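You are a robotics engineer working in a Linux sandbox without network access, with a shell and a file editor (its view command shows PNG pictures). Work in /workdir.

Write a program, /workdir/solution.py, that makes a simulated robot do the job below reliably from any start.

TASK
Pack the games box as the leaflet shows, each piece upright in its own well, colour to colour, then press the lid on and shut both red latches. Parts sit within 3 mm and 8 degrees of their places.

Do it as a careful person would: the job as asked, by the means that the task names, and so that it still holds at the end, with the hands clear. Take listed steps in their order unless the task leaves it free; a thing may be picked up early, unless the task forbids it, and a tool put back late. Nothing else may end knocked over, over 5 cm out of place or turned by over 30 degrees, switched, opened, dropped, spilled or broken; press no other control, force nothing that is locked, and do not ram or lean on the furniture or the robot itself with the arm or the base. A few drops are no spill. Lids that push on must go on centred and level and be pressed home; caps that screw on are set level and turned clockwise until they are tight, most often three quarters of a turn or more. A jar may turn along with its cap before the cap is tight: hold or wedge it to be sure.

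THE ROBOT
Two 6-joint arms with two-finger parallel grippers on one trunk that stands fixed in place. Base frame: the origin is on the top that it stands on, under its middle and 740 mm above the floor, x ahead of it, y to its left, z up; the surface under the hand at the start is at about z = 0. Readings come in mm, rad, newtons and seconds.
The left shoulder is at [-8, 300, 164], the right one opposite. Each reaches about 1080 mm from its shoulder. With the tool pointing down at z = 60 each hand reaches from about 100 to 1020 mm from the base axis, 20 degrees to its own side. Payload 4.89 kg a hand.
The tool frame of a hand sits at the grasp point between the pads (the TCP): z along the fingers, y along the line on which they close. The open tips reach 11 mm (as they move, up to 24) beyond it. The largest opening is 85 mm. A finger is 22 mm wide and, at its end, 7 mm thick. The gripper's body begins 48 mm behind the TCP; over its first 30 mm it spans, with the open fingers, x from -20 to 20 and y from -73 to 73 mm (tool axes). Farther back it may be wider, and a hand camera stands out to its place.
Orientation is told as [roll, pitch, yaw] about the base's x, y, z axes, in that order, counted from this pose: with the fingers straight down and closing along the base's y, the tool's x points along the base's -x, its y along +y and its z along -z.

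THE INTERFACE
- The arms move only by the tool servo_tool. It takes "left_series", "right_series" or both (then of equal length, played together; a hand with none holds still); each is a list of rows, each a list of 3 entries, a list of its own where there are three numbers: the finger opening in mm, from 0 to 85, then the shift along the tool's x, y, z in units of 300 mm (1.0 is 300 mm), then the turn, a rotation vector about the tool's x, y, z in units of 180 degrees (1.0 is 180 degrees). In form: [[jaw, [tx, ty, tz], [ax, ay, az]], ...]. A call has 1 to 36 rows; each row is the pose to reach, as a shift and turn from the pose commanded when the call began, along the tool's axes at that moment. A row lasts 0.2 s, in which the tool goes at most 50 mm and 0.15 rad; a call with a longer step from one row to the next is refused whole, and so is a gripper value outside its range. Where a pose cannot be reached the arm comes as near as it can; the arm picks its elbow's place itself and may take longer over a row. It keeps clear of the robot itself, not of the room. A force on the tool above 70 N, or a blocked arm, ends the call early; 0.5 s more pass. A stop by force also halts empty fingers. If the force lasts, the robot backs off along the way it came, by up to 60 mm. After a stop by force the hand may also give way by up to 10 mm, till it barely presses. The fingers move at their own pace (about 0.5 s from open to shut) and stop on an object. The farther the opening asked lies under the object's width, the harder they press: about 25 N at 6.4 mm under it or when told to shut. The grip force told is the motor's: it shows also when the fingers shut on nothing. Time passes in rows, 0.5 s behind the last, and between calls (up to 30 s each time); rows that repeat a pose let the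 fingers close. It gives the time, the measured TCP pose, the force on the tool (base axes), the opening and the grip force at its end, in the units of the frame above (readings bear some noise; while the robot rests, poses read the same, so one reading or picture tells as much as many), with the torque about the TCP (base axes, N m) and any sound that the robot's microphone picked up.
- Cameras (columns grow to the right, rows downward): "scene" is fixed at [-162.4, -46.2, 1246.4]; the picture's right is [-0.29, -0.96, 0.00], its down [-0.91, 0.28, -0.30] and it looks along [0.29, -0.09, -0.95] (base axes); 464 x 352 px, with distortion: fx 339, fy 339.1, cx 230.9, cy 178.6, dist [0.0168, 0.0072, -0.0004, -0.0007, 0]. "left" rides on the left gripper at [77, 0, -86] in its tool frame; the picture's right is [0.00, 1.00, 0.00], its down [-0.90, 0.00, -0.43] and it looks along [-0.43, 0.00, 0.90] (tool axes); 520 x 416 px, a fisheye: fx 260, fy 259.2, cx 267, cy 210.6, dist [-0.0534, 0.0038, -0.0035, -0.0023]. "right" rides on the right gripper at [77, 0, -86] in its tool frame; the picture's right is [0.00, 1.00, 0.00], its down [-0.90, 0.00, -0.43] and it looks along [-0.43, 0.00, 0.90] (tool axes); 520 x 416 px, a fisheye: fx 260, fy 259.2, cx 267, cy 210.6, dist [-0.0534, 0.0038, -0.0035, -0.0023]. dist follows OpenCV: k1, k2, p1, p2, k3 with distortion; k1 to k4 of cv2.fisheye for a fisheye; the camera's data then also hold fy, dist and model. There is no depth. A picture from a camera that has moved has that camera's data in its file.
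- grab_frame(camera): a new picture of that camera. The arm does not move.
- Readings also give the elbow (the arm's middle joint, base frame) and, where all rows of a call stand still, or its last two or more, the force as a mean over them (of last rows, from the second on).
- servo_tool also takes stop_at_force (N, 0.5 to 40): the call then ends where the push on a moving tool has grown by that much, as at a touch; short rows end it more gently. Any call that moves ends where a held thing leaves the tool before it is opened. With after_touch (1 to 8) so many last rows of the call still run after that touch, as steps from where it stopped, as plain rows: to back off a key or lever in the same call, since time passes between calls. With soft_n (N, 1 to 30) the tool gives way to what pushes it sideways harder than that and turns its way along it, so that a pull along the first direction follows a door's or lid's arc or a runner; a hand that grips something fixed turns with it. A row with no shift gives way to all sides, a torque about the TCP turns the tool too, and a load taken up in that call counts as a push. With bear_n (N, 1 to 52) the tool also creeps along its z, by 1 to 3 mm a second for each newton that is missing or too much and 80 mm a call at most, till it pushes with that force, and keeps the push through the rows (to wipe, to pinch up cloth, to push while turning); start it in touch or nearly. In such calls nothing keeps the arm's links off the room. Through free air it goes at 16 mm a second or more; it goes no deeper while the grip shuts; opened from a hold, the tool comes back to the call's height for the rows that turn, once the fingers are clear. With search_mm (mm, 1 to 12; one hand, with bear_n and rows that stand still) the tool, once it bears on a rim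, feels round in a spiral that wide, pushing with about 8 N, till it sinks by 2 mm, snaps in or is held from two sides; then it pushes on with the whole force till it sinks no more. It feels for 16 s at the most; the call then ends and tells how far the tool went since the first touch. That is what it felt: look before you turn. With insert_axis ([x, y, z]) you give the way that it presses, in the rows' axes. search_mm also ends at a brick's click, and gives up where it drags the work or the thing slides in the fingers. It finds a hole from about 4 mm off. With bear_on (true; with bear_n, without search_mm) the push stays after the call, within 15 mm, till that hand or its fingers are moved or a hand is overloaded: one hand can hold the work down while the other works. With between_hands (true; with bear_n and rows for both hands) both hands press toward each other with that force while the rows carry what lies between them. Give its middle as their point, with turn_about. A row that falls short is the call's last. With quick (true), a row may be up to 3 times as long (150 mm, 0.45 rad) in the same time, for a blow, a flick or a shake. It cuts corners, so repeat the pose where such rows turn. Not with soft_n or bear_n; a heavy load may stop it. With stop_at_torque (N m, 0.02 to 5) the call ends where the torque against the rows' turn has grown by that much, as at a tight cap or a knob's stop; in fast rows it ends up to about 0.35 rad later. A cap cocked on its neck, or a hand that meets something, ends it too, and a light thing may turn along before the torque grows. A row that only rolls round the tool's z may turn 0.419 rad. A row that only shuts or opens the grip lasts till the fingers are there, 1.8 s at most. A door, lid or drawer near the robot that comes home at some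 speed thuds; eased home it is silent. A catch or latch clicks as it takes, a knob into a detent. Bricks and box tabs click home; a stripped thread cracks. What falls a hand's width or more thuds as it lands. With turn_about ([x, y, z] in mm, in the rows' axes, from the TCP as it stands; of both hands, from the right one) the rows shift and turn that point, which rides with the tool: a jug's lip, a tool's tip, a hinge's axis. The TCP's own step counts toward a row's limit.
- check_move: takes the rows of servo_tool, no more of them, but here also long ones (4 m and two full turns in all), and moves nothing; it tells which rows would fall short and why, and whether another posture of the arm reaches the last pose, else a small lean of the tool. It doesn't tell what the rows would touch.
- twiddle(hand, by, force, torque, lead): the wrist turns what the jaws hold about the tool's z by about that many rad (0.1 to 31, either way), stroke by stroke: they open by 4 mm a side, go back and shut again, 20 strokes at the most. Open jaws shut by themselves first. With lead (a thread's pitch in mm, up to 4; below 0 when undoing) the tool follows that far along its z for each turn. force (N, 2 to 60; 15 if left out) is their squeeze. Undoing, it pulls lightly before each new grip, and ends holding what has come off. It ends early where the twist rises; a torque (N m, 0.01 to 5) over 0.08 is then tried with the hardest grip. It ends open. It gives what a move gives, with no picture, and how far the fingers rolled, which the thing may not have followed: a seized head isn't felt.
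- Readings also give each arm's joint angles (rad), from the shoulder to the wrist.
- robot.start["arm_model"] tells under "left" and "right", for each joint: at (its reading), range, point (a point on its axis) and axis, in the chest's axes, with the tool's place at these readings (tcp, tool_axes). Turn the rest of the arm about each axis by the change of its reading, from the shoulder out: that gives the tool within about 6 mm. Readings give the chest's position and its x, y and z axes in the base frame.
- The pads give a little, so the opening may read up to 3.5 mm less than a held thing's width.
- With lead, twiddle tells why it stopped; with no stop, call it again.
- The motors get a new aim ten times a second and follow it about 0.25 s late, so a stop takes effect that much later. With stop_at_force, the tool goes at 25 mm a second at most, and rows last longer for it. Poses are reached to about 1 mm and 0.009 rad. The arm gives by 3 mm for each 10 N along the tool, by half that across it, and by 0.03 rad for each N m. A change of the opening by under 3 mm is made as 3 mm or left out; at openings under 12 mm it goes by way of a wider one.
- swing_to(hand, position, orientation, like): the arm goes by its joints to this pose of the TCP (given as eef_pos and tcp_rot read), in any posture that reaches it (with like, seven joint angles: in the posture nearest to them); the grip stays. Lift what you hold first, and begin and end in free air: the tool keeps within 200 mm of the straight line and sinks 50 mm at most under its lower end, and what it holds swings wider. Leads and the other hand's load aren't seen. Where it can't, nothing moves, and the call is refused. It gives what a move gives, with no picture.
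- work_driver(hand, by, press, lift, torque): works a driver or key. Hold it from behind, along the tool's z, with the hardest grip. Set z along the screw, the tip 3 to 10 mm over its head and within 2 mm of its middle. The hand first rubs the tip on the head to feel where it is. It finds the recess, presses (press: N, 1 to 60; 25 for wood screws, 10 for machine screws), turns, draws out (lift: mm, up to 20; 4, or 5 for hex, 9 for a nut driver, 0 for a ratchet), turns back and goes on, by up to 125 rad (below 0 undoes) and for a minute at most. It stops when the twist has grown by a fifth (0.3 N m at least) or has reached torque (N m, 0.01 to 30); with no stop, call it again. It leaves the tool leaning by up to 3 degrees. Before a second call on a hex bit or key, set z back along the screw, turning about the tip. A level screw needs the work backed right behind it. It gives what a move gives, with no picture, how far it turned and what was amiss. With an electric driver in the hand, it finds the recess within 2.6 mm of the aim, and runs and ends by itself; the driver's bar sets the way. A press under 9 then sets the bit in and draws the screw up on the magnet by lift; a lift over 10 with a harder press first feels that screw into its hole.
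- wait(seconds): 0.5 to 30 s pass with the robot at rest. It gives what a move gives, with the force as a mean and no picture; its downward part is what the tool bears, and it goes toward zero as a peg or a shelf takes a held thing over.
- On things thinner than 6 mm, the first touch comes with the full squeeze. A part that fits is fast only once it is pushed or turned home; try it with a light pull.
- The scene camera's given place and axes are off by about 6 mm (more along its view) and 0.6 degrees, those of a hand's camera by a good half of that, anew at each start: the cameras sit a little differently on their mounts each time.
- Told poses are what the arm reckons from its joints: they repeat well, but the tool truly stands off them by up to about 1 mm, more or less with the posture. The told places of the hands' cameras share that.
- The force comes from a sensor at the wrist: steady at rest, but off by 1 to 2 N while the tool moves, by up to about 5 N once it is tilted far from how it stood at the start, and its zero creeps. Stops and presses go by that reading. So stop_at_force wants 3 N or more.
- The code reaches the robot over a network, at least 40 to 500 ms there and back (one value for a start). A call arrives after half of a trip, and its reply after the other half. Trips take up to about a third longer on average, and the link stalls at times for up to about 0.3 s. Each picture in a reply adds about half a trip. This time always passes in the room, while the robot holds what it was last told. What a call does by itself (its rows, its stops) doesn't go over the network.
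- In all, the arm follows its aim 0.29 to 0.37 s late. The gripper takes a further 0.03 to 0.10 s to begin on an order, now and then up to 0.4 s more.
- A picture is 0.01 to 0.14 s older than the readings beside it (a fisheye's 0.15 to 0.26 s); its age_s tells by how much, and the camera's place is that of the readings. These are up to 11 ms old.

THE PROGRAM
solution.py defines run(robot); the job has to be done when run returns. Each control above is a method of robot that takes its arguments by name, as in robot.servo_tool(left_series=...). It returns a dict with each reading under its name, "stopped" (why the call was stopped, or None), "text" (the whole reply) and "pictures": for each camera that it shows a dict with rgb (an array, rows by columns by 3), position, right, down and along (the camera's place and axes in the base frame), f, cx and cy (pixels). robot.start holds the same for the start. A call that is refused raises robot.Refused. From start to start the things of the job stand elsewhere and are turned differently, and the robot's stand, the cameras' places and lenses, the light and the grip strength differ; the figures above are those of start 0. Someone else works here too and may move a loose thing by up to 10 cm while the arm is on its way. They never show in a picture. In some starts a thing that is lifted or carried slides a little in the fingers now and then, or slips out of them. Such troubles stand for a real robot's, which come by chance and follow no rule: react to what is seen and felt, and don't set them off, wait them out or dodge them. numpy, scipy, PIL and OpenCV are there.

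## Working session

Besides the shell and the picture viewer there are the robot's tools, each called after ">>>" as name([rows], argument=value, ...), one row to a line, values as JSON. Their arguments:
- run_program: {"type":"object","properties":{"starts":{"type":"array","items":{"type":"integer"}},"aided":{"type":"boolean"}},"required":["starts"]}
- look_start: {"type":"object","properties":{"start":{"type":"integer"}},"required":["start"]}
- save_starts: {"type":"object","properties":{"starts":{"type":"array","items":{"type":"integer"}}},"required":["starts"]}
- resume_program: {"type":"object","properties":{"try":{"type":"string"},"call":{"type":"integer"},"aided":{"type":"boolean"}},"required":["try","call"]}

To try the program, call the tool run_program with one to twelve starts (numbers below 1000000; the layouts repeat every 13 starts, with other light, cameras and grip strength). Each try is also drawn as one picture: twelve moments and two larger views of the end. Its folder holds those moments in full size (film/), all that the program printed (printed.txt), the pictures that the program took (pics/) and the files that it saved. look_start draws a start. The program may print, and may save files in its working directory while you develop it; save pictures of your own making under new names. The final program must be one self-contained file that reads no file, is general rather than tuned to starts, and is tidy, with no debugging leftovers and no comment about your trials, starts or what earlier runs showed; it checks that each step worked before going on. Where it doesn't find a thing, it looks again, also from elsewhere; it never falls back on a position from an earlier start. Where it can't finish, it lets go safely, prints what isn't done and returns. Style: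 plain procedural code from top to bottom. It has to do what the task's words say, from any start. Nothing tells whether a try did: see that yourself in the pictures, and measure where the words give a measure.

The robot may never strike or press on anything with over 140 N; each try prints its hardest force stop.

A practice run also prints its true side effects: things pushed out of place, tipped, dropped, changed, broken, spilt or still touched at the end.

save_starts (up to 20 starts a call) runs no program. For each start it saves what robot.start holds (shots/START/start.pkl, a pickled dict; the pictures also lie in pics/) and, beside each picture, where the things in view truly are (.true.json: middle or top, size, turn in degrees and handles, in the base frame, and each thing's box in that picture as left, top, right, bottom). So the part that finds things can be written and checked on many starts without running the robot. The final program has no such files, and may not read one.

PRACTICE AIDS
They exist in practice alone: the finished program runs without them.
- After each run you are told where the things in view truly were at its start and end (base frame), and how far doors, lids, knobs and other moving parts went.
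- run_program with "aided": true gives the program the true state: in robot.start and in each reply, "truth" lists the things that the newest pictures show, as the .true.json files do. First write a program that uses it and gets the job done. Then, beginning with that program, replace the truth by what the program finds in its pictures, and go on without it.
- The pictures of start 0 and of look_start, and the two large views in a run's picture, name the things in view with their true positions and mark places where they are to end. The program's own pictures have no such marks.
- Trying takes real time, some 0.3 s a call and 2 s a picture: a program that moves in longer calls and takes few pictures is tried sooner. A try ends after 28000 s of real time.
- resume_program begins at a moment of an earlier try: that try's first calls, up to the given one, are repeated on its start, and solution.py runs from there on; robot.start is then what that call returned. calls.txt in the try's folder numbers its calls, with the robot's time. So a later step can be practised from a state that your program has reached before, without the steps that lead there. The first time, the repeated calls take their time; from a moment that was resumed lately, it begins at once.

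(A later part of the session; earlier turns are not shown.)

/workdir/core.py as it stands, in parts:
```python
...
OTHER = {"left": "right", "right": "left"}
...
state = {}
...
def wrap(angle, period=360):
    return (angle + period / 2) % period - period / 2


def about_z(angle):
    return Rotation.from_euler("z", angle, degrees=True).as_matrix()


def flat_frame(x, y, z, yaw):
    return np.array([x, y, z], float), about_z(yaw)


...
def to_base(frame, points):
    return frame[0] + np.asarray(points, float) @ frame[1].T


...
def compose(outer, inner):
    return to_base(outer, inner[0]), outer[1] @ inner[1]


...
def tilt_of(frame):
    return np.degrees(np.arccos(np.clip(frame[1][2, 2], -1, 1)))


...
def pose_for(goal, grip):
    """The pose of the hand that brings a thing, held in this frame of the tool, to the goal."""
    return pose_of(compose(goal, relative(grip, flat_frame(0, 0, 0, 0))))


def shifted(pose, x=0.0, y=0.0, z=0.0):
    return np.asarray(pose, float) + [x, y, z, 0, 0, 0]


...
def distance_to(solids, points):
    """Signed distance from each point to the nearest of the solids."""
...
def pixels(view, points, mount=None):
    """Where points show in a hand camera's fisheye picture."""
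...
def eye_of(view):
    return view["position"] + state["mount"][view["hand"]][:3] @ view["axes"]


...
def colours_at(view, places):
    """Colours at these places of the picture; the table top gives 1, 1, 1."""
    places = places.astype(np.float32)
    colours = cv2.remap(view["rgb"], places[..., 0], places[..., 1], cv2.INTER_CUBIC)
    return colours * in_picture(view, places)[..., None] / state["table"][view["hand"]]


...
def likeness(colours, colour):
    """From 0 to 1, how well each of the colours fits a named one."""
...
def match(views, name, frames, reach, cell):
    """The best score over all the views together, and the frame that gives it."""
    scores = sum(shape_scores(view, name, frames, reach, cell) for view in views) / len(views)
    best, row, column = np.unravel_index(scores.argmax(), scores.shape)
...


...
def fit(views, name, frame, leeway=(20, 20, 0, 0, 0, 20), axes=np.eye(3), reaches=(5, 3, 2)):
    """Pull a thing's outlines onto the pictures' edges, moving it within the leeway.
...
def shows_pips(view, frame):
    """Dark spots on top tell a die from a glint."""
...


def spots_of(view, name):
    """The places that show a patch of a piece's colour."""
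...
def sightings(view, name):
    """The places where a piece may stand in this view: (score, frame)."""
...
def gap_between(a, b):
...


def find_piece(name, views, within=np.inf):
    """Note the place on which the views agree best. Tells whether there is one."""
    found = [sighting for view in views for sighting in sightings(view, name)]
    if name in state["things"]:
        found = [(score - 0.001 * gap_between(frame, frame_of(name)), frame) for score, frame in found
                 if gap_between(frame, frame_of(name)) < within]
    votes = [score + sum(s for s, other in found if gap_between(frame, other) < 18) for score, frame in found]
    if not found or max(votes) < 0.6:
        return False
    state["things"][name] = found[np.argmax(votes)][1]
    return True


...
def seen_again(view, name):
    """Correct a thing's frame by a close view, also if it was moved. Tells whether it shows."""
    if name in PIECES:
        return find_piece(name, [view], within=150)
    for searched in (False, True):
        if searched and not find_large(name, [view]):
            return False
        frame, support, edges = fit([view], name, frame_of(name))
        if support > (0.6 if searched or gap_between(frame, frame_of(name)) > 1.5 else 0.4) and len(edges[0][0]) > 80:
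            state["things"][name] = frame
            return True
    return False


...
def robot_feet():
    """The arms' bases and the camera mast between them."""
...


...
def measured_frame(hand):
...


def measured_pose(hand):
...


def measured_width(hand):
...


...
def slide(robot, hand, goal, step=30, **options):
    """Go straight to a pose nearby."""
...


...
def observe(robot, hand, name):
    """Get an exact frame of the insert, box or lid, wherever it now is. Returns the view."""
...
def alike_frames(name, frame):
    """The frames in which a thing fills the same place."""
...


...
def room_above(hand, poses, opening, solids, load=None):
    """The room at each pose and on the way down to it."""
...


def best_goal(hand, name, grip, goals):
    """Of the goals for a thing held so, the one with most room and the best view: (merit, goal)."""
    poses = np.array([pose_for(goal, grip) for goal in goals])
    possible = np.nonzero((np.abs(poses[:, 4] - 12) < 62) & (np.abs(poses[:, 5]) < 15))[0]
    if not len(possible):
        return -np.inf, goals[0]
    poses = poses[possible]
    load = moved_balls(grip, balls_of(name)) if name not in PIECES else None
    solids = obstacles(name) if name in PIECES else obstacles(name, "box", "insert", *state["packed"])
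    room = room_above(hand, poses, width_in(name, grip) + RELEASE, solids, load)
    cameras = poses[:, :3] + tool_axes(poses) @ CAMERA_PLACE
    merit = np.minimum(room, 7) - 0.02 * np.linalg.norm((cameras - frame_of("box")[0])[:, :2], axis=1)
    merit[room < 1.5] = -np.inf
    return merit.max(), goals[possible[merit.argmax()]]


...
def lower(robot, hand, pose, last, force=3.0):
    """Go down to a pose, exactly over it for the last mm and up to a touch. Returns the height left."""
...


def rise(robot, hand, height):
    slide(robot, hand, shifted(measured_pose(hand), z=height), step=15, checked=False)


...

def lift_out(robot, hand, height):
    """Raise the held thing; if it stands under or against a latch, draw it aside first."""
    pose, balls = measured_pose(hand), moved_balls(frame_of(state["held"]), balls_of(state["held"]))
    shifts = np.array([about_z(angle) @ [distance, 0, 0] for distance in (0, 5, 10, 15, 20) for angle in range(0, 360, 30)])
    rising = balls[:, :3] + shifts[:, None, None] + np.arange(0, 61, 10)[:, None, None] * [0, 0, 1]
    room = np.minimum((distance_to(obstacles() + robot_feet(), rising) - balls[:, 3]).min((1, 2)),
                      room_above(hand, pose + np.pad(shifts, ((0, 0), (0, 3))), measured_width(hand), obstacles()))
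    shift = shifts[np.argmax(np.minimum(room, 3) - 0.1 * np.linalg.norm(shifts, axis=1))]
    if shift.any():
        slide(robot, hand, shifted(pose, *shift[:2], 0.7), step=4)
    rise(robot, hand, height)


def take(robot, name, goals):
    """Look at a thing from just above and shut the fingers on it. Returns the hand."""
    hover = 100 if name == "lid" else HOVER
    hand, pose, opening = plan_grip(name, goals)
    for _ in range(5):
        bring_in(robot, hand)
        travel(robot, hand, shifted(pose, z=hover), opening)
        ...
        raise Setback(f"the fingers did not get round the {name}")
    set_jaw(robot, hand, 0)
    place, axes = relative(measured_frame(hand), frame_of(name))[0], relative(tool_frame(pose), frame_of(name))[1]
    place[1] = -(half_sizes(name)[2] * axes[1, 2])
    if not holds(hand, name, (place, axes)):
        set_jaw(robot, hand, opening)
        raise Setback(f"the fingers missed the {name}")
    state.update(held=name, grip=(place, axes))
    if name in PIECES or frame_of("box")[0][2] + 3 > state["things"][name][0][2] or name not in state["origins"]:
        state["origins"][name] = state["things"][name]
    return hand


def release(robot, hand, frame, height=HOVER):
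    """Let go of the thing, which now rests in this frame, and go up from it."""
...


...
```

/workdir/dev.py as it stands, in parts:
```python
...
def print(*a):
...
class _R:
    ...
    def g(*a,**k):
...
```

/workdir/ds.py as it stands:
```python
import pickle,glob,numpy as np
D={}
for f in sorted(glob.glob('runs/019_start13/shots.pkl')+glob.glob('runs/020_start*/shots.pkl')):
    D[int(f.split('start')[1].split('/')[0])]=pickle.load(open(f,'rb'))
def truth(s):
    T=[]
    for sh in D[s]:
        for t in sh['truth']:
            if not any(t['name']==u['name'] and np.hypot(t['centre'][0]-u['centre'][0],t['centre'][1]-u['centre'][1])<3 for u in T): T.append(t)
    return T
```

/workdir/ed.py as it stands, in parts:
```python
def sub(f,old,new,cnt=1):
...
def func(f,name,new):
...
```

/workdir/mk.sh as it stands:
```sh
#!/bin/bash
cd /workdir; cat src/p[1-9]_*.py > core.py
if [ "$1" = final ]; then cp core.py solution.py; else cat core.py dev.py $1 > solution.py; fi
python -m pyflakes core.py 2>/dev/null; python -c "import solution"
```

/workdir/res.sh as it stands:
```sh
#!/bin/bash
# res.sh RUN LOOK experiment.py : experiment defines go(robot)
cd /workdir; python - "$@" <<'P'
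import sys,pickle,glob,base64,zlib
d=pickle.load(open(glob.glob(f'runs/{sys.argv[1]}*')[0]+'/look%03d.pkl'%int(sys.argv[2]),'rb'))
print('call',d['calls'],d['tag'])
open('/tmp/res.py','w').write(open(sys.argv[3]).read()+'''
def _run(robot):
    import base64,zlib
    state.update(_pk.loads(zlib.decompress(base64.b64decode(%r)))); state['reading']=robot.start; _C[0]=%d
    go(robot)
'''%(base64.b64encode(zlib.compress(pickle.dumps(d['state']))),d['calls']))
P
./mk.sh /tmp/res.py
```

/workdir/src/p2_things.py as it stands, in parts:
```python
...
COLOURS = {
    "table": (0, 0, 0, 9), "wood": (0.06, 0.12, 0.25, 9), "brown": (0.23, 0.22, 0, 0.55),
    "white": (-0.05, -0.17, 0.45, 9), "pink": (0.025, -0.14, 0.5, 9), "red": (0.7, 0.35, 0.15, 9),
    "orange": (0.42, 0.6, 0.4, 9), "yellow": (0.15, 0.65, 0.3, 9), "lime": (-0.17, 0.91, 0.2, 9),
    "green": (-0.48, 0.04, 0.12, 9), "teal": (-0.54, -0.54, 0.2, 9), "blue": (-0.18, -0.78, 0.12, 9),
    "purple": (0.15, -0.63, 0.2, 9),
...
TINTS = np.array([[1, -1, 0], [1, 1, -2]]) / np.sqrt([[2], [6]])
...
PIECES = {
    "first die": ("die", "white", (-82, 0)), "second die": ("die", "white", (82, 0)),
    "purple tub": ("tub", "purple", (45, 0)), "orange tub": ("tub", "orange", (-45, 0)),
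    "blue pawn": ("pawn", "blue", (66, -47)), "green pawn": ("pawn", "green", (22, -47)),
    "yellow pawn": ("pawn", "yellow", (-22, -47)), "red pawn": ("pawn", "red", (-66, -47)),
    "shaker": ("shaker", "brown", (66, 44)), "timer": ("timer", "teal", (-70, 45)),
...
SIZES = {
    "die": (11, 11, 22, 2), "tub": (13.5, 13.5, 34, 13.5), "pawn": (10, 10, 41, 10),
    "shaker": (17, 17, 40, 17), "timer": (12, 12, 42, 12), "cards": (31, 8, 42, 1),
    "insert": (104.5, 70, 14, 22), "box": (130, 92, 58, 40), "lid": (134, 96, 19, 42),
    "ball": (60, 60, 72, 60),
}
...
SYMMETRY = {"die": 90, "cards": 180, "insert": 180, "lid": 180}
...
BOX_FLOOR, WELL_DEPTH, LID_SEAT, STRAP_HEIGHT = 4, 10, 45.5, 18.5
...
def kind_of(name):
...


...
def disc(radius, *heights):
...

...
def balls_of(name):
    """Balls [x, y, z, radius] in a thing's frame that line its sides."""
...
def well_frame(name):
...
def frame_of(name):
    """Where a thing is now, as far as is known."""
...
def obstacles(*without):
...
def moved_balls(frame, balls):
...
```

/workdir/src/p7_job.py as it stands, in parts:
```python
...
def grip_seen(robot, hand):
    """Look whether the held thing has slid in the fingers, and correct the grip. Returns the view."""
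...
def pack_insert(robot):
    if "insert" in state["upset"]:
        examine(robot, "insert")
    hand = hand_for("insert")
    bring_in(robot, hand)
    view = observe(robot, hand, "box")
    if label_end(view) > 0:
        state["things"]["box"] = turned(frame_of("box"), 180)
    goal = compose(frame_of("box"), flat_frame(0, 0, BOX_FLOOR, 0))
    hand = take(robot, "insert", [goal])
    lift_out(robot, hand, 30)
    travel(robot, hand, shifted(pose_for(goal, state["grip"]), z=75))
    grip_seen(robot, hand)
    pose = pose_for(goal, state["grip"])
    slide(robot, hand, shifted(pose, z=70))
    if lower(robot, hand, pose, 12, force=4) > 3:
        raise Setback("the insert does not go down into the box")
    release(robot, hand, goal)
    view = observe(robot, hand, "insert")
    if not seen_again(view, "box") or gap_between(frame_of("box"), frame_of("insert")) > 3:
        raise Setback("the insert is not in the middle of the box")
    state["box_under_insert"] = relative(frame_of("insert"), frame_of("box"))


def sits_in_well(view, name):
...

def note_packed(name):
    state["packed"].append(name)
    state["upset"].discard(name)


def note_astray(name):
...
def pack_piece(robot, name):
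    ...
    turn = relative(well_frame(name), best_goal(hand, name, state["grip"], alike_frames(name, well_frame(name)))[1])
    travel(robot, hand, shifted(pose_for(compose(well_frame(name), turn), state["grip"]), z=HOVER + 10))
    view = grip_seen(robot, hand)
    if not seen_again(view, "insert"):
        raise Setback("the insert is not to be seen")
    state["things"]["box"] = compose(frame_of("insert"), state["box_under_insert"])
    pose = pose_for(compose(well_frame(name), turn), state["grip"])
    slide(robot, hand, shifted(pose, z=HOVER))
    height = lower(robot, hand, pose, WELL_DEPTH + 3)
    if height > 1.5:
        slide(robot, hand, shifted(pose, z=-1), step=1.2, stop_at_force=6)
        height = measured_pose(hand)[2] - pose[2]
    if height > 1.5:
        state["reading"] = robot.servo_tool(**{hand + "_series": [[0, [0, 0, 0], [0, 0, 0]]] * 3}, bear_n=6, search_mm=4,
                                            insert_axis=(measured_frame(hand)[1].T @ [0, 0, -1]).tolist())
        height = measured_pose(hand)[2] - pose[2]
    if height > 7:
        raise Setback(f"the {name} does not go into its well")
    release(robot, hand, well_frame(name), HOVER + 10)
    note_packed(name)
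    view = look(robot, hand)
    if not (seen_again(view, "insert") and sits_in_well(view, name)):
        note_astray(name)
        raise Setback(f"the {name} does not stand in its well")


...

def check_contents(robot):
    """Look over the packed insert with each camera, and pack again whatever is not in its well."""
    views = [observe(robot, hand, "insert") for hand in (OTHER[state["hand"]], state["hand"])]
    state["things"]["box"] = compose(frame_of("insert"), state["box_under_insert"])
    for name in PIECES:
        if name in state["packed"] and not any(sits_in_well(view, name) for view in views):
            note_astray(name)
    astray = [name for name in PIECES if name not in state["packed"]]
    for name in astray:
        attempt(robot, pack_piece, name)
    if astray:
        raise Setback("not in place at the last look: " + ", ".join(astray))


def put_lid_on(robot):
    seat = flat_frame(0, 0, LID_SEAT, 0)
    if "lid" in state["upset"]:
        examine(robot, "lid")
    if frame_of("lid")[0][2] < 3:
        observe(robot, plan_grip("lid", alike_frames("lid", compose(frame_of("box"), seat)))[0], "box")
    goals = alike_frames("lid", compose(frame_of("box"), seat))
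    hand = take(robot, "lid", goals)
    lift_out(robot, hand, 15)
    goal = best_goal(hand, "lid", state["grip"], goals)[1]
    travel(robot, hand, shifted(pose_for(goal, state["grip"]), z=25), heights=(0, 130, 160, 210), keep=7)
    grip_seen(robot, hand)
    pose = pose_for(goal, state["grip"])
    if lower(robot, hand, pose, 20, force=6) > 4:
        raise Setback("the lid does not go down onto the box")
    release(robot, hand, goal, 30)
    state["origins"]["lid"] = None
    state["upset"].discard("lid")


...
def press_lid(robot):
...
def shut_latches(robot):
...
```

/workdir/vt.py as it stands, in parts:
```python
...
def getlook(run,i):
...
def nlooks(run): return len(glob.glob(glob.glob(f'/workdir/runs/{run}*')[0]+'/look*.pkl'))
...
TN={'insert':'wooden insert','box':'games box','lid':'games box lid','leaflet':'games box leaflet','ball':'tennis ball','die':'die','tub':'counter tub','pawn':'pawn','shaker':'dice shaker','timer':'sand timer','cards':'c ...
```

View /workdir/v/a.png

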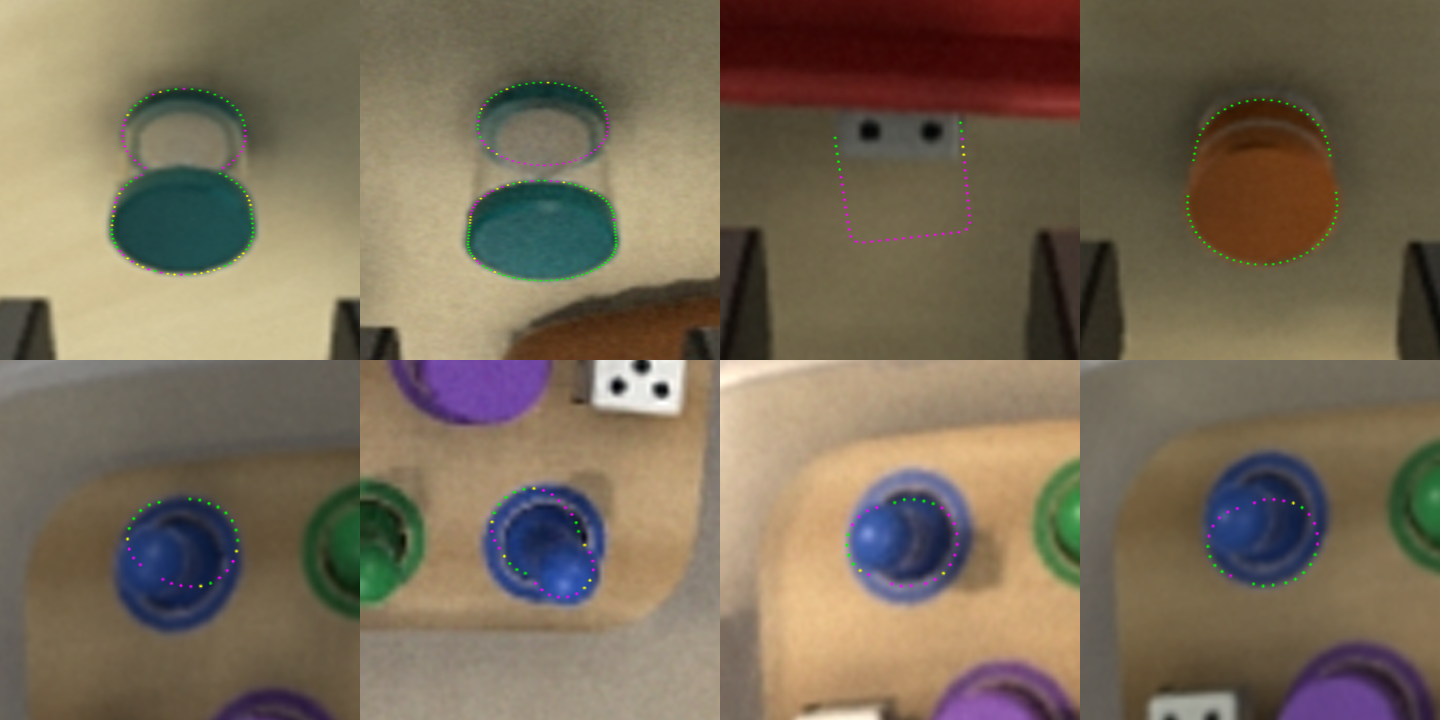

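```bash
cd /workdir && cat > t28.py <<'E'
# regression: close views before a take
from vt import *
import os,collections
from multiprocessing import Pool
def one(run):
    out=[]
    for i in range(6,nlooks(run)):
        v=getlook(run,i)
        if not v['tag'].startswith('take') or not v['truth']: continue
        p=measured_pose(v['hand'])
        if p[2]>110: continue
        name=min([n for n in list(PIECES)+['insert'] if n not in state['packed']],key=lambda n:np.linalg.norm(frame_of(n)[0][:2]-p[:2]))
        if name=='insert' or name in state['upset']: continue
        T=[t for t in v['truth'] if t['name']==TN[kind_of(name)]]
        if not T: continue
        t=min(T,key=lambda t:np.linalg.norm(np.array(t['centre'])[:2]-frame_of(name)[0][:2]))
        s=sorted(sightings(v,name),key=lambda x:-x[0]); c=np.array(t['centre'])[:2]
        good=max([x[0] for x in s if np.linalg.norm(x[1][0][:2]-c)<5],default=0); bad=max([x[0] for x in s if np.linalg.norm(x[1][0][:2]-c)>=5],default=0)
        ok=seen_again(v,name)
        out.append((run,i,name,good,bad,ok,np.linalg.norm(frame_of(name)[0][:2]-c)))
    return out
if __name__=='__main__':
    runs=[os.path.basename(d) for p in sys.argv[1:] for d in sorted(glob.glob('runs/%s*'%p))]
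    R=sum(Pool(2).map(one,runs),[])
    for k in PIECES:
        r=[x for x in R if x[2]==k]; g=np.array([x[3] for x in r]); print('%-12s n%d good min %.2f p10 %.2f med %.2f  bad max %.2f err max %.1f'%(k,len(r),g.min(),np.percentile(g,10),np.median(g),max(x[4] for x in r),max(x[6] for x in r)))
    for x in R:
        if not x[5] or x[6]>1.8 or x[3]<0.3 or x[4]>0.25: print(x[0],x[1],x[2],'%.2f %.2f %s %.1f'%x[3:])
E
time OMP_NUM_THREADS=1 python t28.py 029 035; cat t9.py | head -40
```

```text
first die    n23 good min 0.49 p10 0.56 med 0.69  bad max 0.32 err max 1.3
second die   n24 good min 0.00 p10 0.18 med 0.79  bad max 0.10 err max 1.5
purple tub   n19 good min 0.59 p10 0.63 med 0.73  bad max 0.00 err max 1.3
orange tub   n20 good min 0.00 p10 0.00 med 0.59  bad max 0.00 err max 4.9
blue pawn    n18 good min 0.70 p10 0.74 med 0.83  bad max 0.00 err max 1.9
green pawn   n24 good min 0.00 p10 0.00 med 0.74  bad max 0.13 err max 41.2
yellow pawn  n16 good min 0.75 p10 0.83 med 0.93  bad max 0.00 err max 1.3
red pawn     n16 good min 0.85 p10 0.88 med 0.92  bad max 0.00 err max 1.5
shaker       n16 good min 0.43 p10 0.50 med 0.59  bad max 0.00 err max 1.9
timer        n16 good min 0.18 p10 0.25 med 0.38  bad max 0.00 err max 1.5
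cards        n16 good min 0.29 p10 0.51 med 0.78  bad max 0.49 err max 5.0
029_start28 13 first die 0.69 0.32 True 0.9
029_start28 47 cards 0.80 0.36 True 0.4
029_start29 45 timer 0.27 0.00 False 1.2
029_start29 48 cards 0.29 0.12 True 0.8
029_start30 48 cards 0.73 0.40 True 1.0
029_start31 32 green pawn 0.15 0.00 False 41.2
029_start31 34 green pawn 0.00 0.10 False 10.0
029_start31 36 green pawn 0.00 0.12 False 12.7
029_start31 37 green pawn 0.00 0.13 False 15.4
029_start31 39 green pawn 0.00 0.04 False 11.9
029_start31 40 green pawn 0.00 0.06 False 15.8
029_start31 42 green pawn 0.00 0.10 False 12.8
029_start32 24 orange tub 0.00 0.00 False 4.9
029_start32 50 cards 0.80 0.36 True 0.7
029_start33 44 cards 0.79 0.36 True 0.5
029_start34 17 second die 0.00 0.00 False 0.9
029_start34 20 second die 0.00 0.00 False 1.1
029_start34 26 orange tub 0.00 0.00 False 0.7
029_start34 30 orange tub 0.00 0.00 False 1.0
029_start35 49 cards 0.88 0.49 True 0.5
029_start36 44 cards 0.79 0.36 True 1.4
029_start38 48 cards 0.69 0.32 True 1.1
035_start26 42 shaker 0.58 0.00 True 1.9
035_start26 48 cards 0.82 0.41 True 1.7
035_start27 30 blue pawn 0.85 0.00 True 1.9
035_start27 48 cards 0.77 0.44 True 1.6
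035_start31 55 timer 0.24 0.00 False 1.0
035_start31 64 cards 0.34 0.27 True 5.0
035_start32 44 cards 0.80 0.36 True 0.6
035_start33 45 cards 0.78 0.34 True 0.4
035_start34 17 second die 0.00 0.00 False 0.9
035_start34 49 orange tub 0.00 0.00 False 1.0
035_start34 73 blue pawn 0.74 0.00 True 1.9
035_start34 95 cards 0.86 0.34 True 1.3
035_start36 14 first die 0.68 0.32 True 0.7
035_start36 50 cards 0.71 0.32 True 1.5
035_start37 47 timer 0.18 0.00 False 1.3
035_start37 60 cards 0.74 0.37 True 2.3
from vt import *
from ds import D,truth
M=pickle.load(open('mounts.pkl','rb')); OUT={}
for s in D:
    V=load(D[s]); T=truth(s); t0=time.time(); o=[]
    for n in ("leaflet", "ball", "lid", "box", "insert", "cards", *list(PIECES)[:-1]):
        if not find(n,V[:6]): o.append(n+' MISSING'); continue
        f=frame_of(n); tt=[t for t in T if t['name']==TN[kind_of(n)]]
        d=min(((f[0][:2]+[97*(n=='leaflet'),0]-t['centre'][:2]) for t in tt),key=np.linalg.norm)
        if n=='leaflet': o.append('leaf %s %.1f'%(d.round(0),yaw_of(f)-tt[0]['yaw']-90))
        elif np.linalg.norm(d)>10: o.append('%s %.0f'%(n,np.linalg.norm(d)))
    OUT[s]=dict(state['things'])
    state['mount']['right']=M[s]; ok=seen_again(V[9],'box'); t=[t for t in T if t['name']=='games box'][0]
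    print(s,round(time.time()-t0),o,ok,'label',round(wrap(yaw_of(frame_of('box'))+(label_end(V[9])>0)*180-t['yaw'])))
pickle.dump(OUT,open('things.pkl','wb'))
real	1m17.778s
user	2m15.834s
sys	0m10.188s
```

```bash
cd /workdir && python t27.py '029_start29:45:timer' '035_start37:47:timer' '029_start29:48:cards' '035_start31:64:cards' '035_start37:60:cards' '035_start27:48:cards' '029_start32:24:orange tub' '035_start26:42:shaker'
```

```text
029_start29:45:timer believed [ 243.02 -195.55    0.  ] spots [[253.0, -201.0]]
   score 0.63 support 0.60 [ 243.03 -195.13    0.  ] 78 [ True]
035_start37:47:timer believed [ 206.07 -301.67    0.  ] spots [[205.0, -322.0]]
   score 0.63 support 0.60 [ 205.29 -300.17    0.  ] 156 [ True]
029_start29:48:cards believed [ 204.07 -401.57    0.  ] spots [[205.0, -374.0], [210.0, -421.0], [141.0, -141.0]]
   score 0.76 support 0.25 [ 206.39 -398.51    0.  ] 106 [ True]
035_start31:64:cards believed [288.68 -24.51   0.  ] spots [[310.0, -7.0], [260.0, -14.0]]
   score 0.80 support 0.95 [286.74 -22.7    0.  ] 145 [ True]
035_start37:60:cards believed [135.53  14.73   0.  ] spots [[150.0, -20.0], [127.0, 32.0]]
   score 0.85 support 0.86 [135.32  13.69   0.  ] 132 [ True]
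035_start27:48:cards believed [ 155.98 -258.94    0.  ] spots [[136.0, -229.0], [166.0, -274.0]]
   score 0.85 support 0.93 [ 155.66 -259.34    0.  ] 132 [ True]
029_start32:24:orange tub believed [90.24 18.54  0.  ] spots [[78.0, 31.0]]
   score 0.24 support 0.96 [86.33 21.25  0.  ] 85 [ True]
035_start26:42:shaker believed [ 226.55 -284.81    0.  ] spots [[216.0, -278.0], [237.0, -305.0]]
   score 0.64 support 1.00 [ 226.58 -284.94    0.  ] 102 [ True]
```

View /workdir/v/a.png

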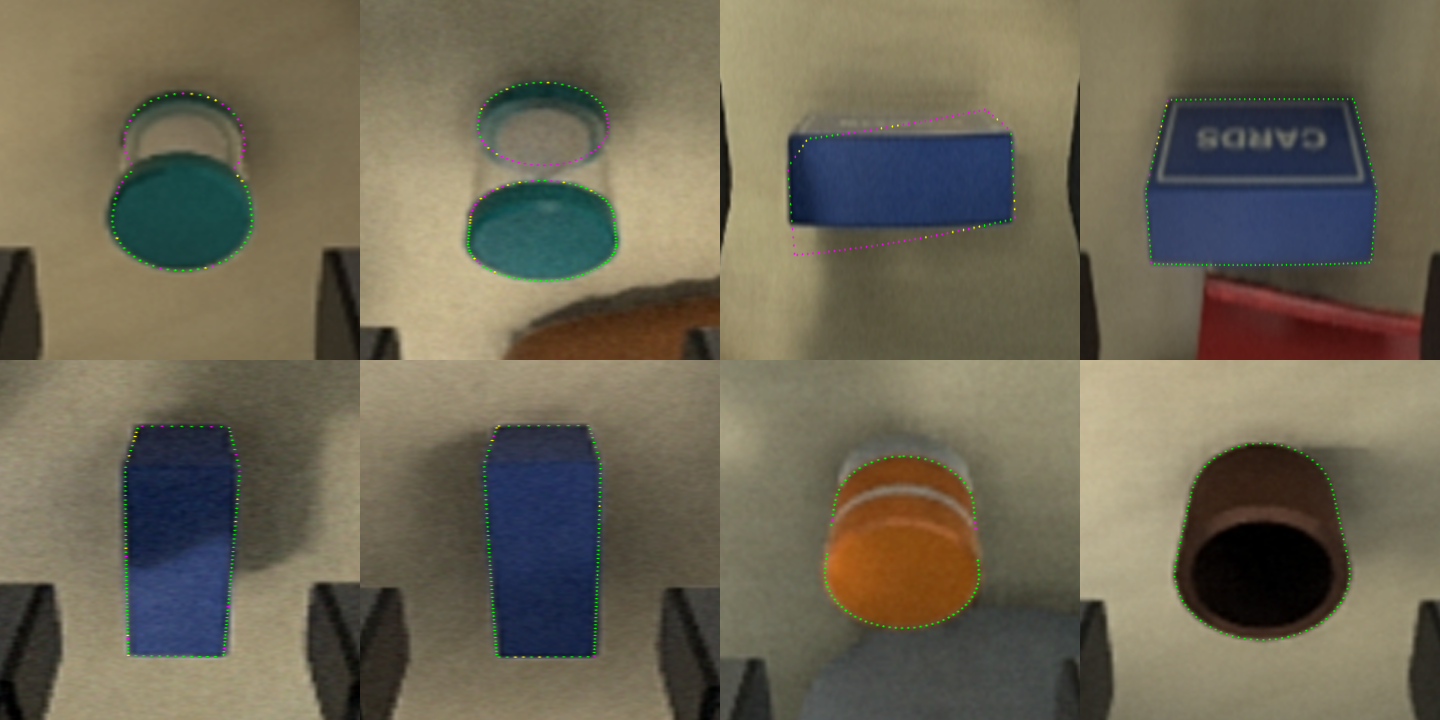

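```bash
cd /workdir && cat > t29.py <<'E'
from vt import *
import os
R={}
for run in [os.path.basename(d) for p in ('029','035') for d in sorted(glob.glob('runs/%s*'%p))]:
    for i in range(6,nlooks(run)):
        v=getlook(run,i)
        if not v['tag'].startswith('take') or not v['truth']: continue
        p=measured_pose(v['hand'])
        if p[2]>110: continue
        name=min([n for n in list(PIECES)+['insert'] if n not in state['packed']],key=lambda n:np.linalg.norm(frame_of(n)[0][:2]-p[:2]))
        if name=='insert' or name in state['upset']: continue
        T=[t for t in v['truth'] if t['name']==TN[kind_of(name)]]
        if not T: continue
        t=min(T,key=lambda t:np.linalg.norm(np.array(t['centre'])[:2]-frame_of(name)[0][:2]))
        if t.get('tilt',0)>5: continue
        c=np.array(t['centre']); k=kind_of(name)
        pts=np.vstack([disc(r,SIZES[k][2]-(7 if k=='pawn' else 0)) for r in ((2,4) if k!='shaker' else (15.5,))])+[c[0],c[1],0]
        col=np.median(colours_at(v,pixels(v,pts)[None])[0],0); b=col.mean()
        around=colours_at(v,pixels(v,np.vstack([disc(r,0) for r in (35,45,55)])+[c[0],c[1],0])[None])[0]
        R.setdefault(name if k!='die' else k,[]).append([*(col@TINTS.T/(b+0.08)),b,b/min(np.percentile(around.mean(1),75),1),likeness(col,PIECES[name][1])])
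for k,r in R.items():
    r=np.array(r); print('%-11s'%k,COLOURS[PIECES.get(k,PIECES['first die'])[1]],'med',np.median(r,0),'min',r.min(0),'max',r.max(0))
print(np.array(R['orange tub']))
E
python t29.py
```

```text
die         (-0.05, -0.17, 0.45, 9) med [-0.06 -0.18  1.05  1.31  1.  ] min [-0.07 -0.21  0.33  0.49  0.  ] max [0.6  0.3  2.12 2.18 1.  ]
purple tub  (0.15, -0.63, 0.2, 9) med [ 0.15 -0.64  0.57  0.67  1.  ] min [ 0.1  -0.71  0.44  0.51  1.  ] max [ 0.2  -0.53  0.93  1.05  1.  ]
orange tub  (0.42, 0.6, 0.4, 9) med [0.41 0.54 0.48 0.61 0.8 ] min [0.31 0.33 0.41 0.45 0.07] max [0.47 0.71 0.82 0.84 1.  ]
blue pawn   (-0.18, -0.78, 0.12, 9) med [-0.21 -0.85  0.47  0.56  1.  ] min [-0.23 -0.94  0.4   0.4   1.  ] max [-0.19 -0.8   0.75  0.75  1.  ]
green pawn  (-0.48, 0.04, 0.12, 9) med [-0.54  0.02  0.39  0.44  1.  ] min [-0.58 -0.01  0.28  0.34  1.  ] max [-0.49  0.06  0.45  0.57  1.  ]
yellow pawn (0.15, 0.65, 0.3, 9) med [0.14 0.71 0.6  0.66 1.  ] min [0.11 0.62 0.45 0.48 1.  ] max [0.16 0.77 0.77 0.87 1.  ]
red pawn    (0.7, 0.35, 0.15, 9) med [0.65 0.3  0.36 0.42 1.  ] min [0.61 0.27 0.29 0.29 1.  ] max [0.74 0.34 0.49 0.57 1.  ]
shaker      (0.23, 0.22, 0, 0.55) med [0.18 0.15 0.3  0.4  1.  ] min [0.12 0.09 0.23 0.23 0.77] max [0.2  0.19 0.47 0.47 1.  ]
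timer       (-0.54, -0.54, 0.2, 9) med [-0.47 -0.49  0.64  0.66  1.  ] min [-0.56 -0.54  0.38  0.38  1.  ] max [-0.32 -0.4   0.77  0.84  1.  ]
cards       (-0.18, -0.78, 0.12, 9) med [-0.16 -0.7   0.5   0.55  1.  ] min [-0.19 -0.79  0.33  0.38  1.  ] max [-0.12 -0.55  0.64  0.82  1.  ]
[[0.34 0.37 0.82 0.84 1.  ]
 [0.39 0.53 0.45 0.45 0.51]
 [0.42 0.6  0.46 0.63 0.62]
 [0.41 0.55 0.45 0.47 0.49]
 [0.43 0.7  0.41 0.55 0.07]
 [0.43 0.71 0.42 0.54 0.24]
 [0.45 0.68 0.41 0.56 0.09]
 [0.38 0.51 0.42 0.67 0.23]
 [0.37 0.51 0.43 0.67 0.32]
 [0.39 0.52 0.55 0.62 1.  ]
 [0.35 0.42 0.56 0.56 1.  ]
 [0.41 0.54 0.59 0.7  1.  ]
 [0.31 0.33 0.59 0.74 1.  ]
 [0.47 0.67 0.66 0.66 1.  ]
 [0.43 0.56 0.49 0.49 0.94]
 [0.44 0.7  0.47 0.59 0.67]
 [0.44 0.66 0.51 0.57 1.  ]
 [0.37 0.52 0.41 0.67 0.07]
 [0.34 0.4  0.51 0.53 1.  ]
 [0.41 0.52 0.67 0.74 1.  ]]
```

```bash
cd /workdir && python - <<'E'
from ed import *
sub(2,'"orange": (0.42, 0.6, 0.4, 9)','"orange": (0.42, 0.57, 0.28, 9)')
func(3,'sightings','''
def sightings(view, name, places):
    """Where near these places a piece may stand in this view: (score, frame)."""
    kind, found = kind_of(name), []
    for x, y, _ in places:
        turns = range(0, SYMMETRY[kind], 6) if kind in SYMMETRY else [0]
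        reach = 34 if kind in ("cards", "timer") else 20
        score, frame = match([view], name, [flat_frame(x, y, 0, turn) for turn in turns], reach, eye_of(view)[2] / 285)
        if score > 0.25 and all(gap_between(frame, other) > 8 for _, other in found):
            frame, support, _ = fit([view], name, frame, (20, 20, 0, 0, 0, 20 * (kind in SYMMETRY)), reaches=(3, 2, 2))
            if kind != "die" or shows_pips(view, frame):
                found.append((score * support, frame))
    return found
''')
func(3,'find_piece','''
def find_piece(name, views):
    """Note the place on which the views agree best. Tells whether there is one."""
    found = [sighting for view in views for sighting in sightings(view, name, spots_of(view, name))]
    votes = [score + sum(s for s, other in found if gap_between(frame, other) < 18) for score, frame in found]
    if max(votes, default=0) > 0.6:
        state["things"][name] = found[np.argmax(votes)][1]
    return max(votes, default=0) > 0.6


def piece_seen_again(view, name):
    """Correct a standing piece's frame by a close view, also if it was moved. Tells whether it shows."""
    known = frame_of(name)
    nearby = [place for place in spots_of(view, name) if np.linalg.norm((place - known[0])[:2]) < 150]
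    found = [(score - 0.001 * gap_between(frame, known) + 0.1 * (gap_between(frame, known) < 10), frame)
             for score, frame in sightings(view, name, [known[0], *nearby])]
    score, frame = max(found, key=lambda sighting: sighting[0], default=(0, None))
    if score > 0.3:
        state["things"][name] = frame
    return score > 0.3
''')
sub(3,'return find_piece(name, [view], within=150)','return piece_seen_again(view, name)')
E
sed -i 's/s=sorted(sightings(v,name),/s=sorted(sightings(v,name,[frame_of(name)[0],*spots_of(v,name)]),/' t28.py; time OMP_NUM_THREADS=1 python t28.py 029 035; time python t9.py
```

```text
first die    n23 good min 0.49 p10 0.56 med 0.70  bad max 0.39 err max 1.3
second die   n24 good min 0.00 p10 0.17 med 0.79  bad max 0.12 err max 1.5
purple tub   n19 good min 0.63 p10 0.66 med 0.73  bad max 0.00 err max 1.3
orange tub   n20 good min 0.77 p10 0.80 med 0.88  bad max 0.11 err max 1.6
blue pawn    n18 good min 0.70 p10 0.71 med 0.82  bad max 0.00 err max 1.9
green pawn   n24 good min 0.00 p10 0.00 med 0.73  bad max 0.15 err max 41.2
yellow pawn  n16 good min 0.77 p10 0.83 med 0.93  bad max 0.00 err max 1.3
red pawn     n16 good min 0.83 p10 0.87 med 0.90  bad max 0.00 err max 1.5
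shaker       n16 good min 0.49 p10 0.58 med 0.66  bad max 0.00 err max 1.9
timer        n16 good min 0.29 p10 0.38 med 0.47  bad max 0.00 err max 1.8
cards        n16 good min 0.39 p10 0.75 med 0.81  bad max 0.00 err max 2.3
029_start31 32 green pawn 0.22 0.15 False 41.2
029_start31 34 green pawn 0.00 0.09 False 10.0
029_start31 36 green pawn 0.00 0.12 False 12.7
029_start31 37 green pawn 0.00 0.15 False 15.4
029_start31 39 green pawn 0.00 0.08 False 11.9
029_start31 40 green pawn 0.00 0.10 False 15.8
029_start31 42 green pawn 0.00 0.11 False 12.8
029_start34 17 second die 0.00 0.00 False 0.9
029_start34 20 second die 0.00 0.00 False 1.1
035_start26 42 shaker 0.64 0.00 True 1.9
035_start27 30 blue pawn 0.84 0.00 True 1.9
035_start31 16 first die 0.66 0.39 True 0.8
035_start31 55 timer 0.29 0.00 True 1.8
035_start34 17 second die 0.00 0.00 False 0.9
035_start34 73 blue pawn 0.72 0.00 True 1.8
035_start36 14 first die 0.68 0.37 True 0.7
035_start37 60 cards 0.81 0.00 True 2.3
13 29 ['leaf [-1.  2.] 0.1', 'shaker 11'] True label 1
14 27 ['leaf [7. 2.] -0.2', 'lid 10'] True label 0
15 27 ['leaf [ 1. -2.] -0.1'] True label 0
16 24 ['leaf [-4. -2.] 0.0', 'purple tub 12'] True label 0
17 24 ['leaf [ 4. -2.] 0.4'] True label 0
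18 27 ['leaf [-3. -4.] 0.1', 'timer MISSING'] True label 0
19 28 ['leaf [3. 3.] -0.3', 'lid 10', 'first die 10', 'second die 10', 'purple tub 10', 'orange tub 11', 'timer 11'] True label 0
20 31 ['leaf [ 2. -1.] 0.1'] True label 0
21 29 ['leaf [ 2. -3.] 0.3'] True label 0
22 32 ['leaf [-4. -4.] 0.3'] True label 0
24 31 ['leaf [ 8. -1.] -0.5', 'second die 13'] True label 0
25 31 ['leaf [-3. -1.] -0.1'] True label 0
real	1m41.117s
user	3m4.056s
sys	0m9.539s

real	5m42.100s
user	5m36.190s
sys	0m13.412s
```

```bash
cd /workdir && python - <<'E'
from ed import *
sub(6,'''    merit[room < 1.5] = -np.inf
''','''    merit -= 0.01 * np.abs(wrap(poses[:, 3] - pose_for(frame_of(name), grip)[3]))
    merit[room < 1.5] = -np.inf
''')
func(6,'lift_out','''
def lift_out(robot, hand, height):
    """Raise the held thing; if it stands under or against something, draw it aside first."""
    name = state["held"]
    pose, frame = measured_pose(hand), state["things"][name]
    balls = moved_balls(frame, balls_of(name))
    shifts = np.array([about_z(angle) @ [distance, 0, 0] for distance in (0, 5, 10, 15, 20) for angle in range(0, 360, 30)])
    rising = balls[:, :3] + shifts[:, None, None] + np.arange(0, 61, 10)[:, None, None] * [0, 0, 1]
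    room = np.minimum((distance_to(obstacles() + robot_feet(), rising) - balls[:, 3]).min((1, 2)),
                      room_above(hand, pose + np.pad(shifts, ((0, 0), (0, 3))), measured_width(hand), obstacles()))
    on_table = tilt_of(frame) < 1 and frame[0][2] < 3
    wanted = 3 if name in PIECES else 12 if on_table else -np.inf
    shift = shifts[np.argmax(np.minimum(room, wanted) - 0.1 * np.linalg.norm(shifts, axis=1))]
    if shift.any():
        slide(robot, hand, shifted(pose, *shift[:2], 0.7), step=4)
    if on_table or name in PIECES:
        state["origins"][name] = (frame[0] + shift, frame[1])
    rise(robot, hand, height)
''')
sub(6,'''    if name in PIECES or frame_of("box")[0][2] + 3 > state["things"][name][0][2] or name not in state["origins"]:
        state["origins"][name] = state["things"][name]
''','')
sub(6,'''def rise(robot''','''def seat(robot, hand, pose, last, force):
    """Lower the held thing into its place; if it catches on the rim, feel for the way in. Returns the height left."""
    height = lower(robot, hand, pose, last, force / 2)
    if height > 1.5:
        slide(robot, hand, shifted(pose, z=-1), step=1.2, stop_at_force=force)
    if measured_pose(hand)[2] - pose[2] > 1.5:
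        state["reading"] = robot.servo_tool(**{hand + "_series": [[0, [0, 0, 0], [0, 0, 0]]] * 3}, bear_n=force, search_mm=4,
                                            insert_axis=(measured_frame(hand)[1].T @ [0, 0, -1]).tolist())
    return measured_pose(hand)[2] - pose[2]


def rise(robot''')
sub(7,'''    height = lower(robot, hand, pose, WELL_DEPTH + 3)
    if height > 1.5:
        slide(robot, hand, shifted(pose, z=-1), step=1.2, stop_at_force=6)
        height = measured_pose(hand)[2] - pose[2]
    if height > 1.5:
        state["reading"] = robot.servo_tool(**{hand + "_series": [[0, [0, 0, 0], [0, 0, 0]]] * 3}, bear_n=6, search_mm=4,
                                            insert_axis=(measured_frame(hand)[1].T @ [0, 0, -1]).tolist())
        height = measured_pose(hand)[2] - pose[2]
    if height > 7:
''','''    if seat(robot, hand, pose, WELL_DEPTH + 3, force=6) > 7:
''')
sub(7,'if lower(robot, hand, pose, 20, force=6) > 4:','if seat(robot, hand, pose, 20, force=12) > 4:')
sub(7,'z=25), heights=(0, 130, 160, 210), keep=7)','z=38), heights=(0, 140, 170, 210), keep=12)')
sub(7,'''def note_packed''','''def fills_well(view, name):
    """Whether a piece's colour shows all the way up from its well."""
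    radius, _, height, _ = SIZES[kind_of(name)]
    levels = {"pawn": (12, 34), "shaker": (20, 30)}.get(kind_of(name), [height])
    rings = [to_base(well_frame(name), disc(min(0.5 * radius, 5), level)) for level in levels]
    colours = colours_at(view, pixels(view, np.array(rings)))
    if name == "shaker":
        return np.median(colours.mean(2)) < 0.3
    return likeness(colours, PIECES[name][1]).mean(1).min() > 0.4


def note_packed''')
sub(7,'not any(sits_in_well(view, name) for view in views)','not any(fills_well(view, name) for view in views)')
E
cat > t30.py <<'E'
from vt import *
import os
def val(view,name):
    radius, _, height, _ = SIZES[kind_of(name)]
    levels = {"pawn": (12, 34), "shaker": (20, 30)}.get(kind_of(name), [height])
    rings = [to_base(well_frame(name), disc(min(0.5 * radius, 5), level)) for level in levels]
    colours = colours_at(view, pixels(view, np.array(rings)))
    if name == "shaker": return 1-np.median(colours.mean(2))
    return likeness(colours, PIECES[name][1]).mean(1).min()
F={n:[] for n in PIECES};E={n:[] for n in PIECES}
for run in [os.path.basename(d) for p in ('029','035') for d in sorted(glob.glob('runs/%s*'%p))]:
    for i in range(6,nlooks(run)):
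        v=getlook(run,i)
        if not v['tag'].startswith('look_over') or frame_of('insert')[0][2]<2 or frame_of('lid')[0][2]>3 or 'lid' in state['upset']: continue
        if not seen_again(v,'insert'): continue
        for n in PIECES: (F if n in state['packed'] else E)[n].append(val(v,n))
for n in PIECES: print('%-12s full n%d %s   empty n%d %s'%(n,len(F[n]),np.sort(F[n])[:4],len(E[n]),np.sort(E[n])[::-1][:4]))
E
python t30.py; grep -h -B3 -A2 "slipped" runs/035_start{36,26,33}/log.txt | cut -c1-150
```

```text
first die    full n46 [0.99 1.   1.   1.  ]   empty n20 [0. 0. 0. 0.]
second die   full n46 [0.99 1.   1.   1.  ]   empty n20 [0. 0. 0. 0.]
purple tub   full n46 [1. 1. 1. 1.]   empty n20 [0. 0. 0. 0.]
orange tub   full n46 [1. 1. 1. 1.]   empty n20 [0.14 0.13 0.13 0.11]
blue pawn    full n46 [0.   0.21 0.96 0.99]   empty n20 [0. 0. 0. 0.]
green pawn   full n46 [0.   0.27 0.55 0.84]   empty n20 [0. 0. 0. 0.]
yellow pawn  full n46 [0.   0.35 0.84 0.84]   empty n20 [0. 0. 0. 0.]
red pawn     full n46 [0.   0.41 0.89 0.93]   empty n20 [0. 0. 0. 0.]
shaker       full n46 [0.94 0.95 0.95 0.95]   empty n20 [0.6  0.6  0.6  0.58]
timer        full n46 [1. 1. 1. 1.]   empty n20 [0. 0. 0. 0.]
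cards        full n46 [1. 1. 1. 1.]   empty n20 [0. 0. 0. 0.]
  509 lower -0.5 at [237.6  78.4  47.2 137.2   0.    0. ] miss [0.1 0.4] L36
  529 take shaker right [ 312.8 -208.1   41.2  135.1    0.    -0.1] w34.0 dx-0.2 L38 C321
  529       stopped stopped in row 2 (right hand): the held thing left the tool; the commanded pose is now the measured one call 322
  531 Setback: the shaker slipped out of the fingers L38 C322
  539 search shaker (315.0,-205.6,0.0,17.6) L39
  576 examine shaker [ 314.9 -205.6   20. ] tilt 0 L43 C346
--
  628       search: ['the left tool went since the first touch: [0.6, 0.5, 0.0]']
  700 take lid left [329.6 411.7  34.7   7.8   0.1   0.2] w26.9 dx16.0 L54 C443
  701       stopped stopped in row 17 (left hand): the held thing left the tool; the commanded pose is now the measured one call 446
  705 Setback: the lid slipped out of the fingers L54 C446
  712 search lid (240.2,128.1,58.0,92.4) L55
  744 examine lid [240.6 130.3  64.9] tilt 5 L59 C470
--
  616 mount_from [ 2.7 -2.8 -4.6] [-0.19, -0.23, 0.29] q0.73
  673 take lid left [316.  461.5  34.2  -3.4  -0.1  -0.4] w26.8 dx-0.2 L55 C447
  674       stopped stopped in row 1 (left hand): the held thing left the tool; the commanded pose is now the measured one call 450
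  675 Setback: the lid slipped out of the fingers L55 C450
  682 search lid (316.7,458.9,0.0,-3.5) L56
  708 examine lid [316.1 459.4   9.5] tilt 0 L60 C472
```

```bash
cd /workdir && python - <<'E'
from ed import *
sub(7,'np.median(colours.mean(2)) < 0.3','np.median(colours.mean(2)) < 0.2')
func(7,'check_contents','''
def check_contents(robot):
    """Look over the packed insert with each camera, and pack whatever is not in its well."""
    views = [observe(robot, hand, "insert") for hand in (OTHER[state["hand"]], state["hand"])]
    state["things"]["box"] = compose(frame_of("insert"), state["box_under_insert"])
    for name in PIECES:
        if name in state["packed"] and not any(fills_well(view, name) for view in views):
            note_astray(name)
    for name in PIECES:
        if name not in state["packed"]:
            pack_piece(robot, name)
''')
E
python - <<'E'
from vt import *
v=getlook('029_start31',36)
for t in v['truth']:
    if t['name'] in('pawn',): print(t)
v=getlook('035_start37',21)
for t in v['truth']:
    if t['name'] in('die',): print(t)
v=getlook('035_start31',26)
for t in v['truth']:
    if t['name'] in('die',): print(t)
E
grep -n "L1[2-6] " runs/035_start26/log.txt | cut -c1-140; head -3 runs/035_start26/log.txt | cut -c1-300
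./res.sh 035_start27 69 /dev/stdin <<'E'
def go(robot):
    hand=state['hand']; seat_=flat_frame(0,0,LID_SEAT,0)
    goals = alike_frames("lid", compose(frame_of("box"), seat_))
    goal = best_goal(hand, "lid", state["grip"], goals)[1]
    grip_seen(robot,hand)
    pose = pose_for(goal, state["grip"])
    print(pose, seat(robot,hand,pose,20,force=12),measured_pose(hand))
    release(robot,hand,goal,30); press_lid(robot); shut_latches(robot); print('ok')
E
grep -n "seat" src/p7_job.py
```

```text
{'name': 'pawn', 'centre': [445.0, 114.0, 20.0], 'size': [20.0, 20.0, 41.0], 'yaw': 15.0, 'tilt': 0, 'foot_top_z': [0.0, 41.0]}
{'name': 'pawn', 'centre': [35.0, -99.0, 20.0], 'size': [20.0, 20.0, 41.0], 'yaw': -64.0, 'tilt': 0, 'foot_top_z': [0.0, 41.0]}
{'name': 'pawn', 'centre': [182.0, -197.0, 9.0], 'size': [20.0, 20.0, 41.0], 'yaw': -74.0, 'tilt': 96, 'foot_top_z': [-5.0, 23.0]}
{'name': 'pawn', 'centre': [216.0, 96.0, 28.0], 'size': [20.0, 20.0, 41.0], 'yaw': 74.0, 'tilt': 0, 'foot_top_z': [8.0, 48.0]}
{'name': 'die', 'centre': [286.0, -242.0, 11.0], 'size': [22.0, 22.0, 22.0], 'yaw': 11.0, 'tilt': 0, 'foot_top_z': [0.0, 22.0]}
{'name': 'die', 'centre': [294.0, 172.0, 19.0], 'size': [22.0, 22.0, 22.0], 'yaw': 180.0, 'tilt': 0, 'foot_top_z': [8.0, 30.0]}
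{'name': 'die', 'centre': [363.0, -180.0, 11.0], 'size': [22.0, 22.0, 22.0], 'yaw': 128.0, 'tilt': 0, 'foot_top_z': [0.0, 22.0]}
{'name': 'die', 'centre': [152.0, -65.0, 11.0], 'size': [22.0, 22.0, 22.0], 'yaw': -11.0, 'tilt': 0, 'foot_top_z': [0.0, 22.0]}
5:  164 take first die right [  41.3 -154.7   36.5   25.3   -0.4   -0.1] w22.1 dx0.3 L14 C90
   50 find_everything leaflet(487,121) ball(315,-465) lid(312,410) box(198,98) insert(490,-268) cards(434,-22) first die(35,-161) second die(224,-390) purpleT(157,-332) orangeT(172,-179) blueP(409,99) greenP(248,-204) yellowP(234,-114) redP(210,-343) shaker(227,-284) timer(365,-35)
  101 mount_from [-0.3 -0.4  4.6] [-0.39, 0.11, 0.32] q0.85
  124 take insert right [ 491.5 -269.2   42.4  143.1   -0.2    0. ] w12.0 dx0.2 L11 C62
call 528 grip_seen<put_lid_on
98:    if seat(robot, hand, pose, WELL_DEPTH + 3, force=6) > 7:
126:    seat = flat_frame(0, 0, LID_SEAT, 0)
130:        observe(robot, plan_grip("lid", alike_frames("lid", compose(frame_of("box"), seat)))[0], "box")
131:    goals = alike_frames("lid", compose(frame_of("box"), seat))
138:    if seat(robot, hand, pose, 20, force=12) > 4:
```

```bash
cd /workdir && sed -i 's/def seat(robot/def ease_in(robot/; s/if seat(robot/if ease_in(robot/' src/p6_hold.py src/p7_job.py && cat > e25.py <<'E'
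def go(robot):
    hand=state['hand']; seat_=flat_frame(0,0,LID_SEAT,0)
    goals = alike_frames("lid", compose(frame_of("box"), seat_))
    goal = best_goal(hand, "lid", state["grip"], goals)[1]
    grip_seen(robot,hand)
    pose = pose_for(goal, state["grip"])
    print(pose, ease_in(robot,hand,pose,20,force=12),measured_pose(hand))
    release(robot,hand,goal,30); press_lid(robot); shut_latches(robot); print('ok')
E
./res.sh 035_start27 69 e25.py
```

```text
call 528 grip_seen<put_lid_on
```

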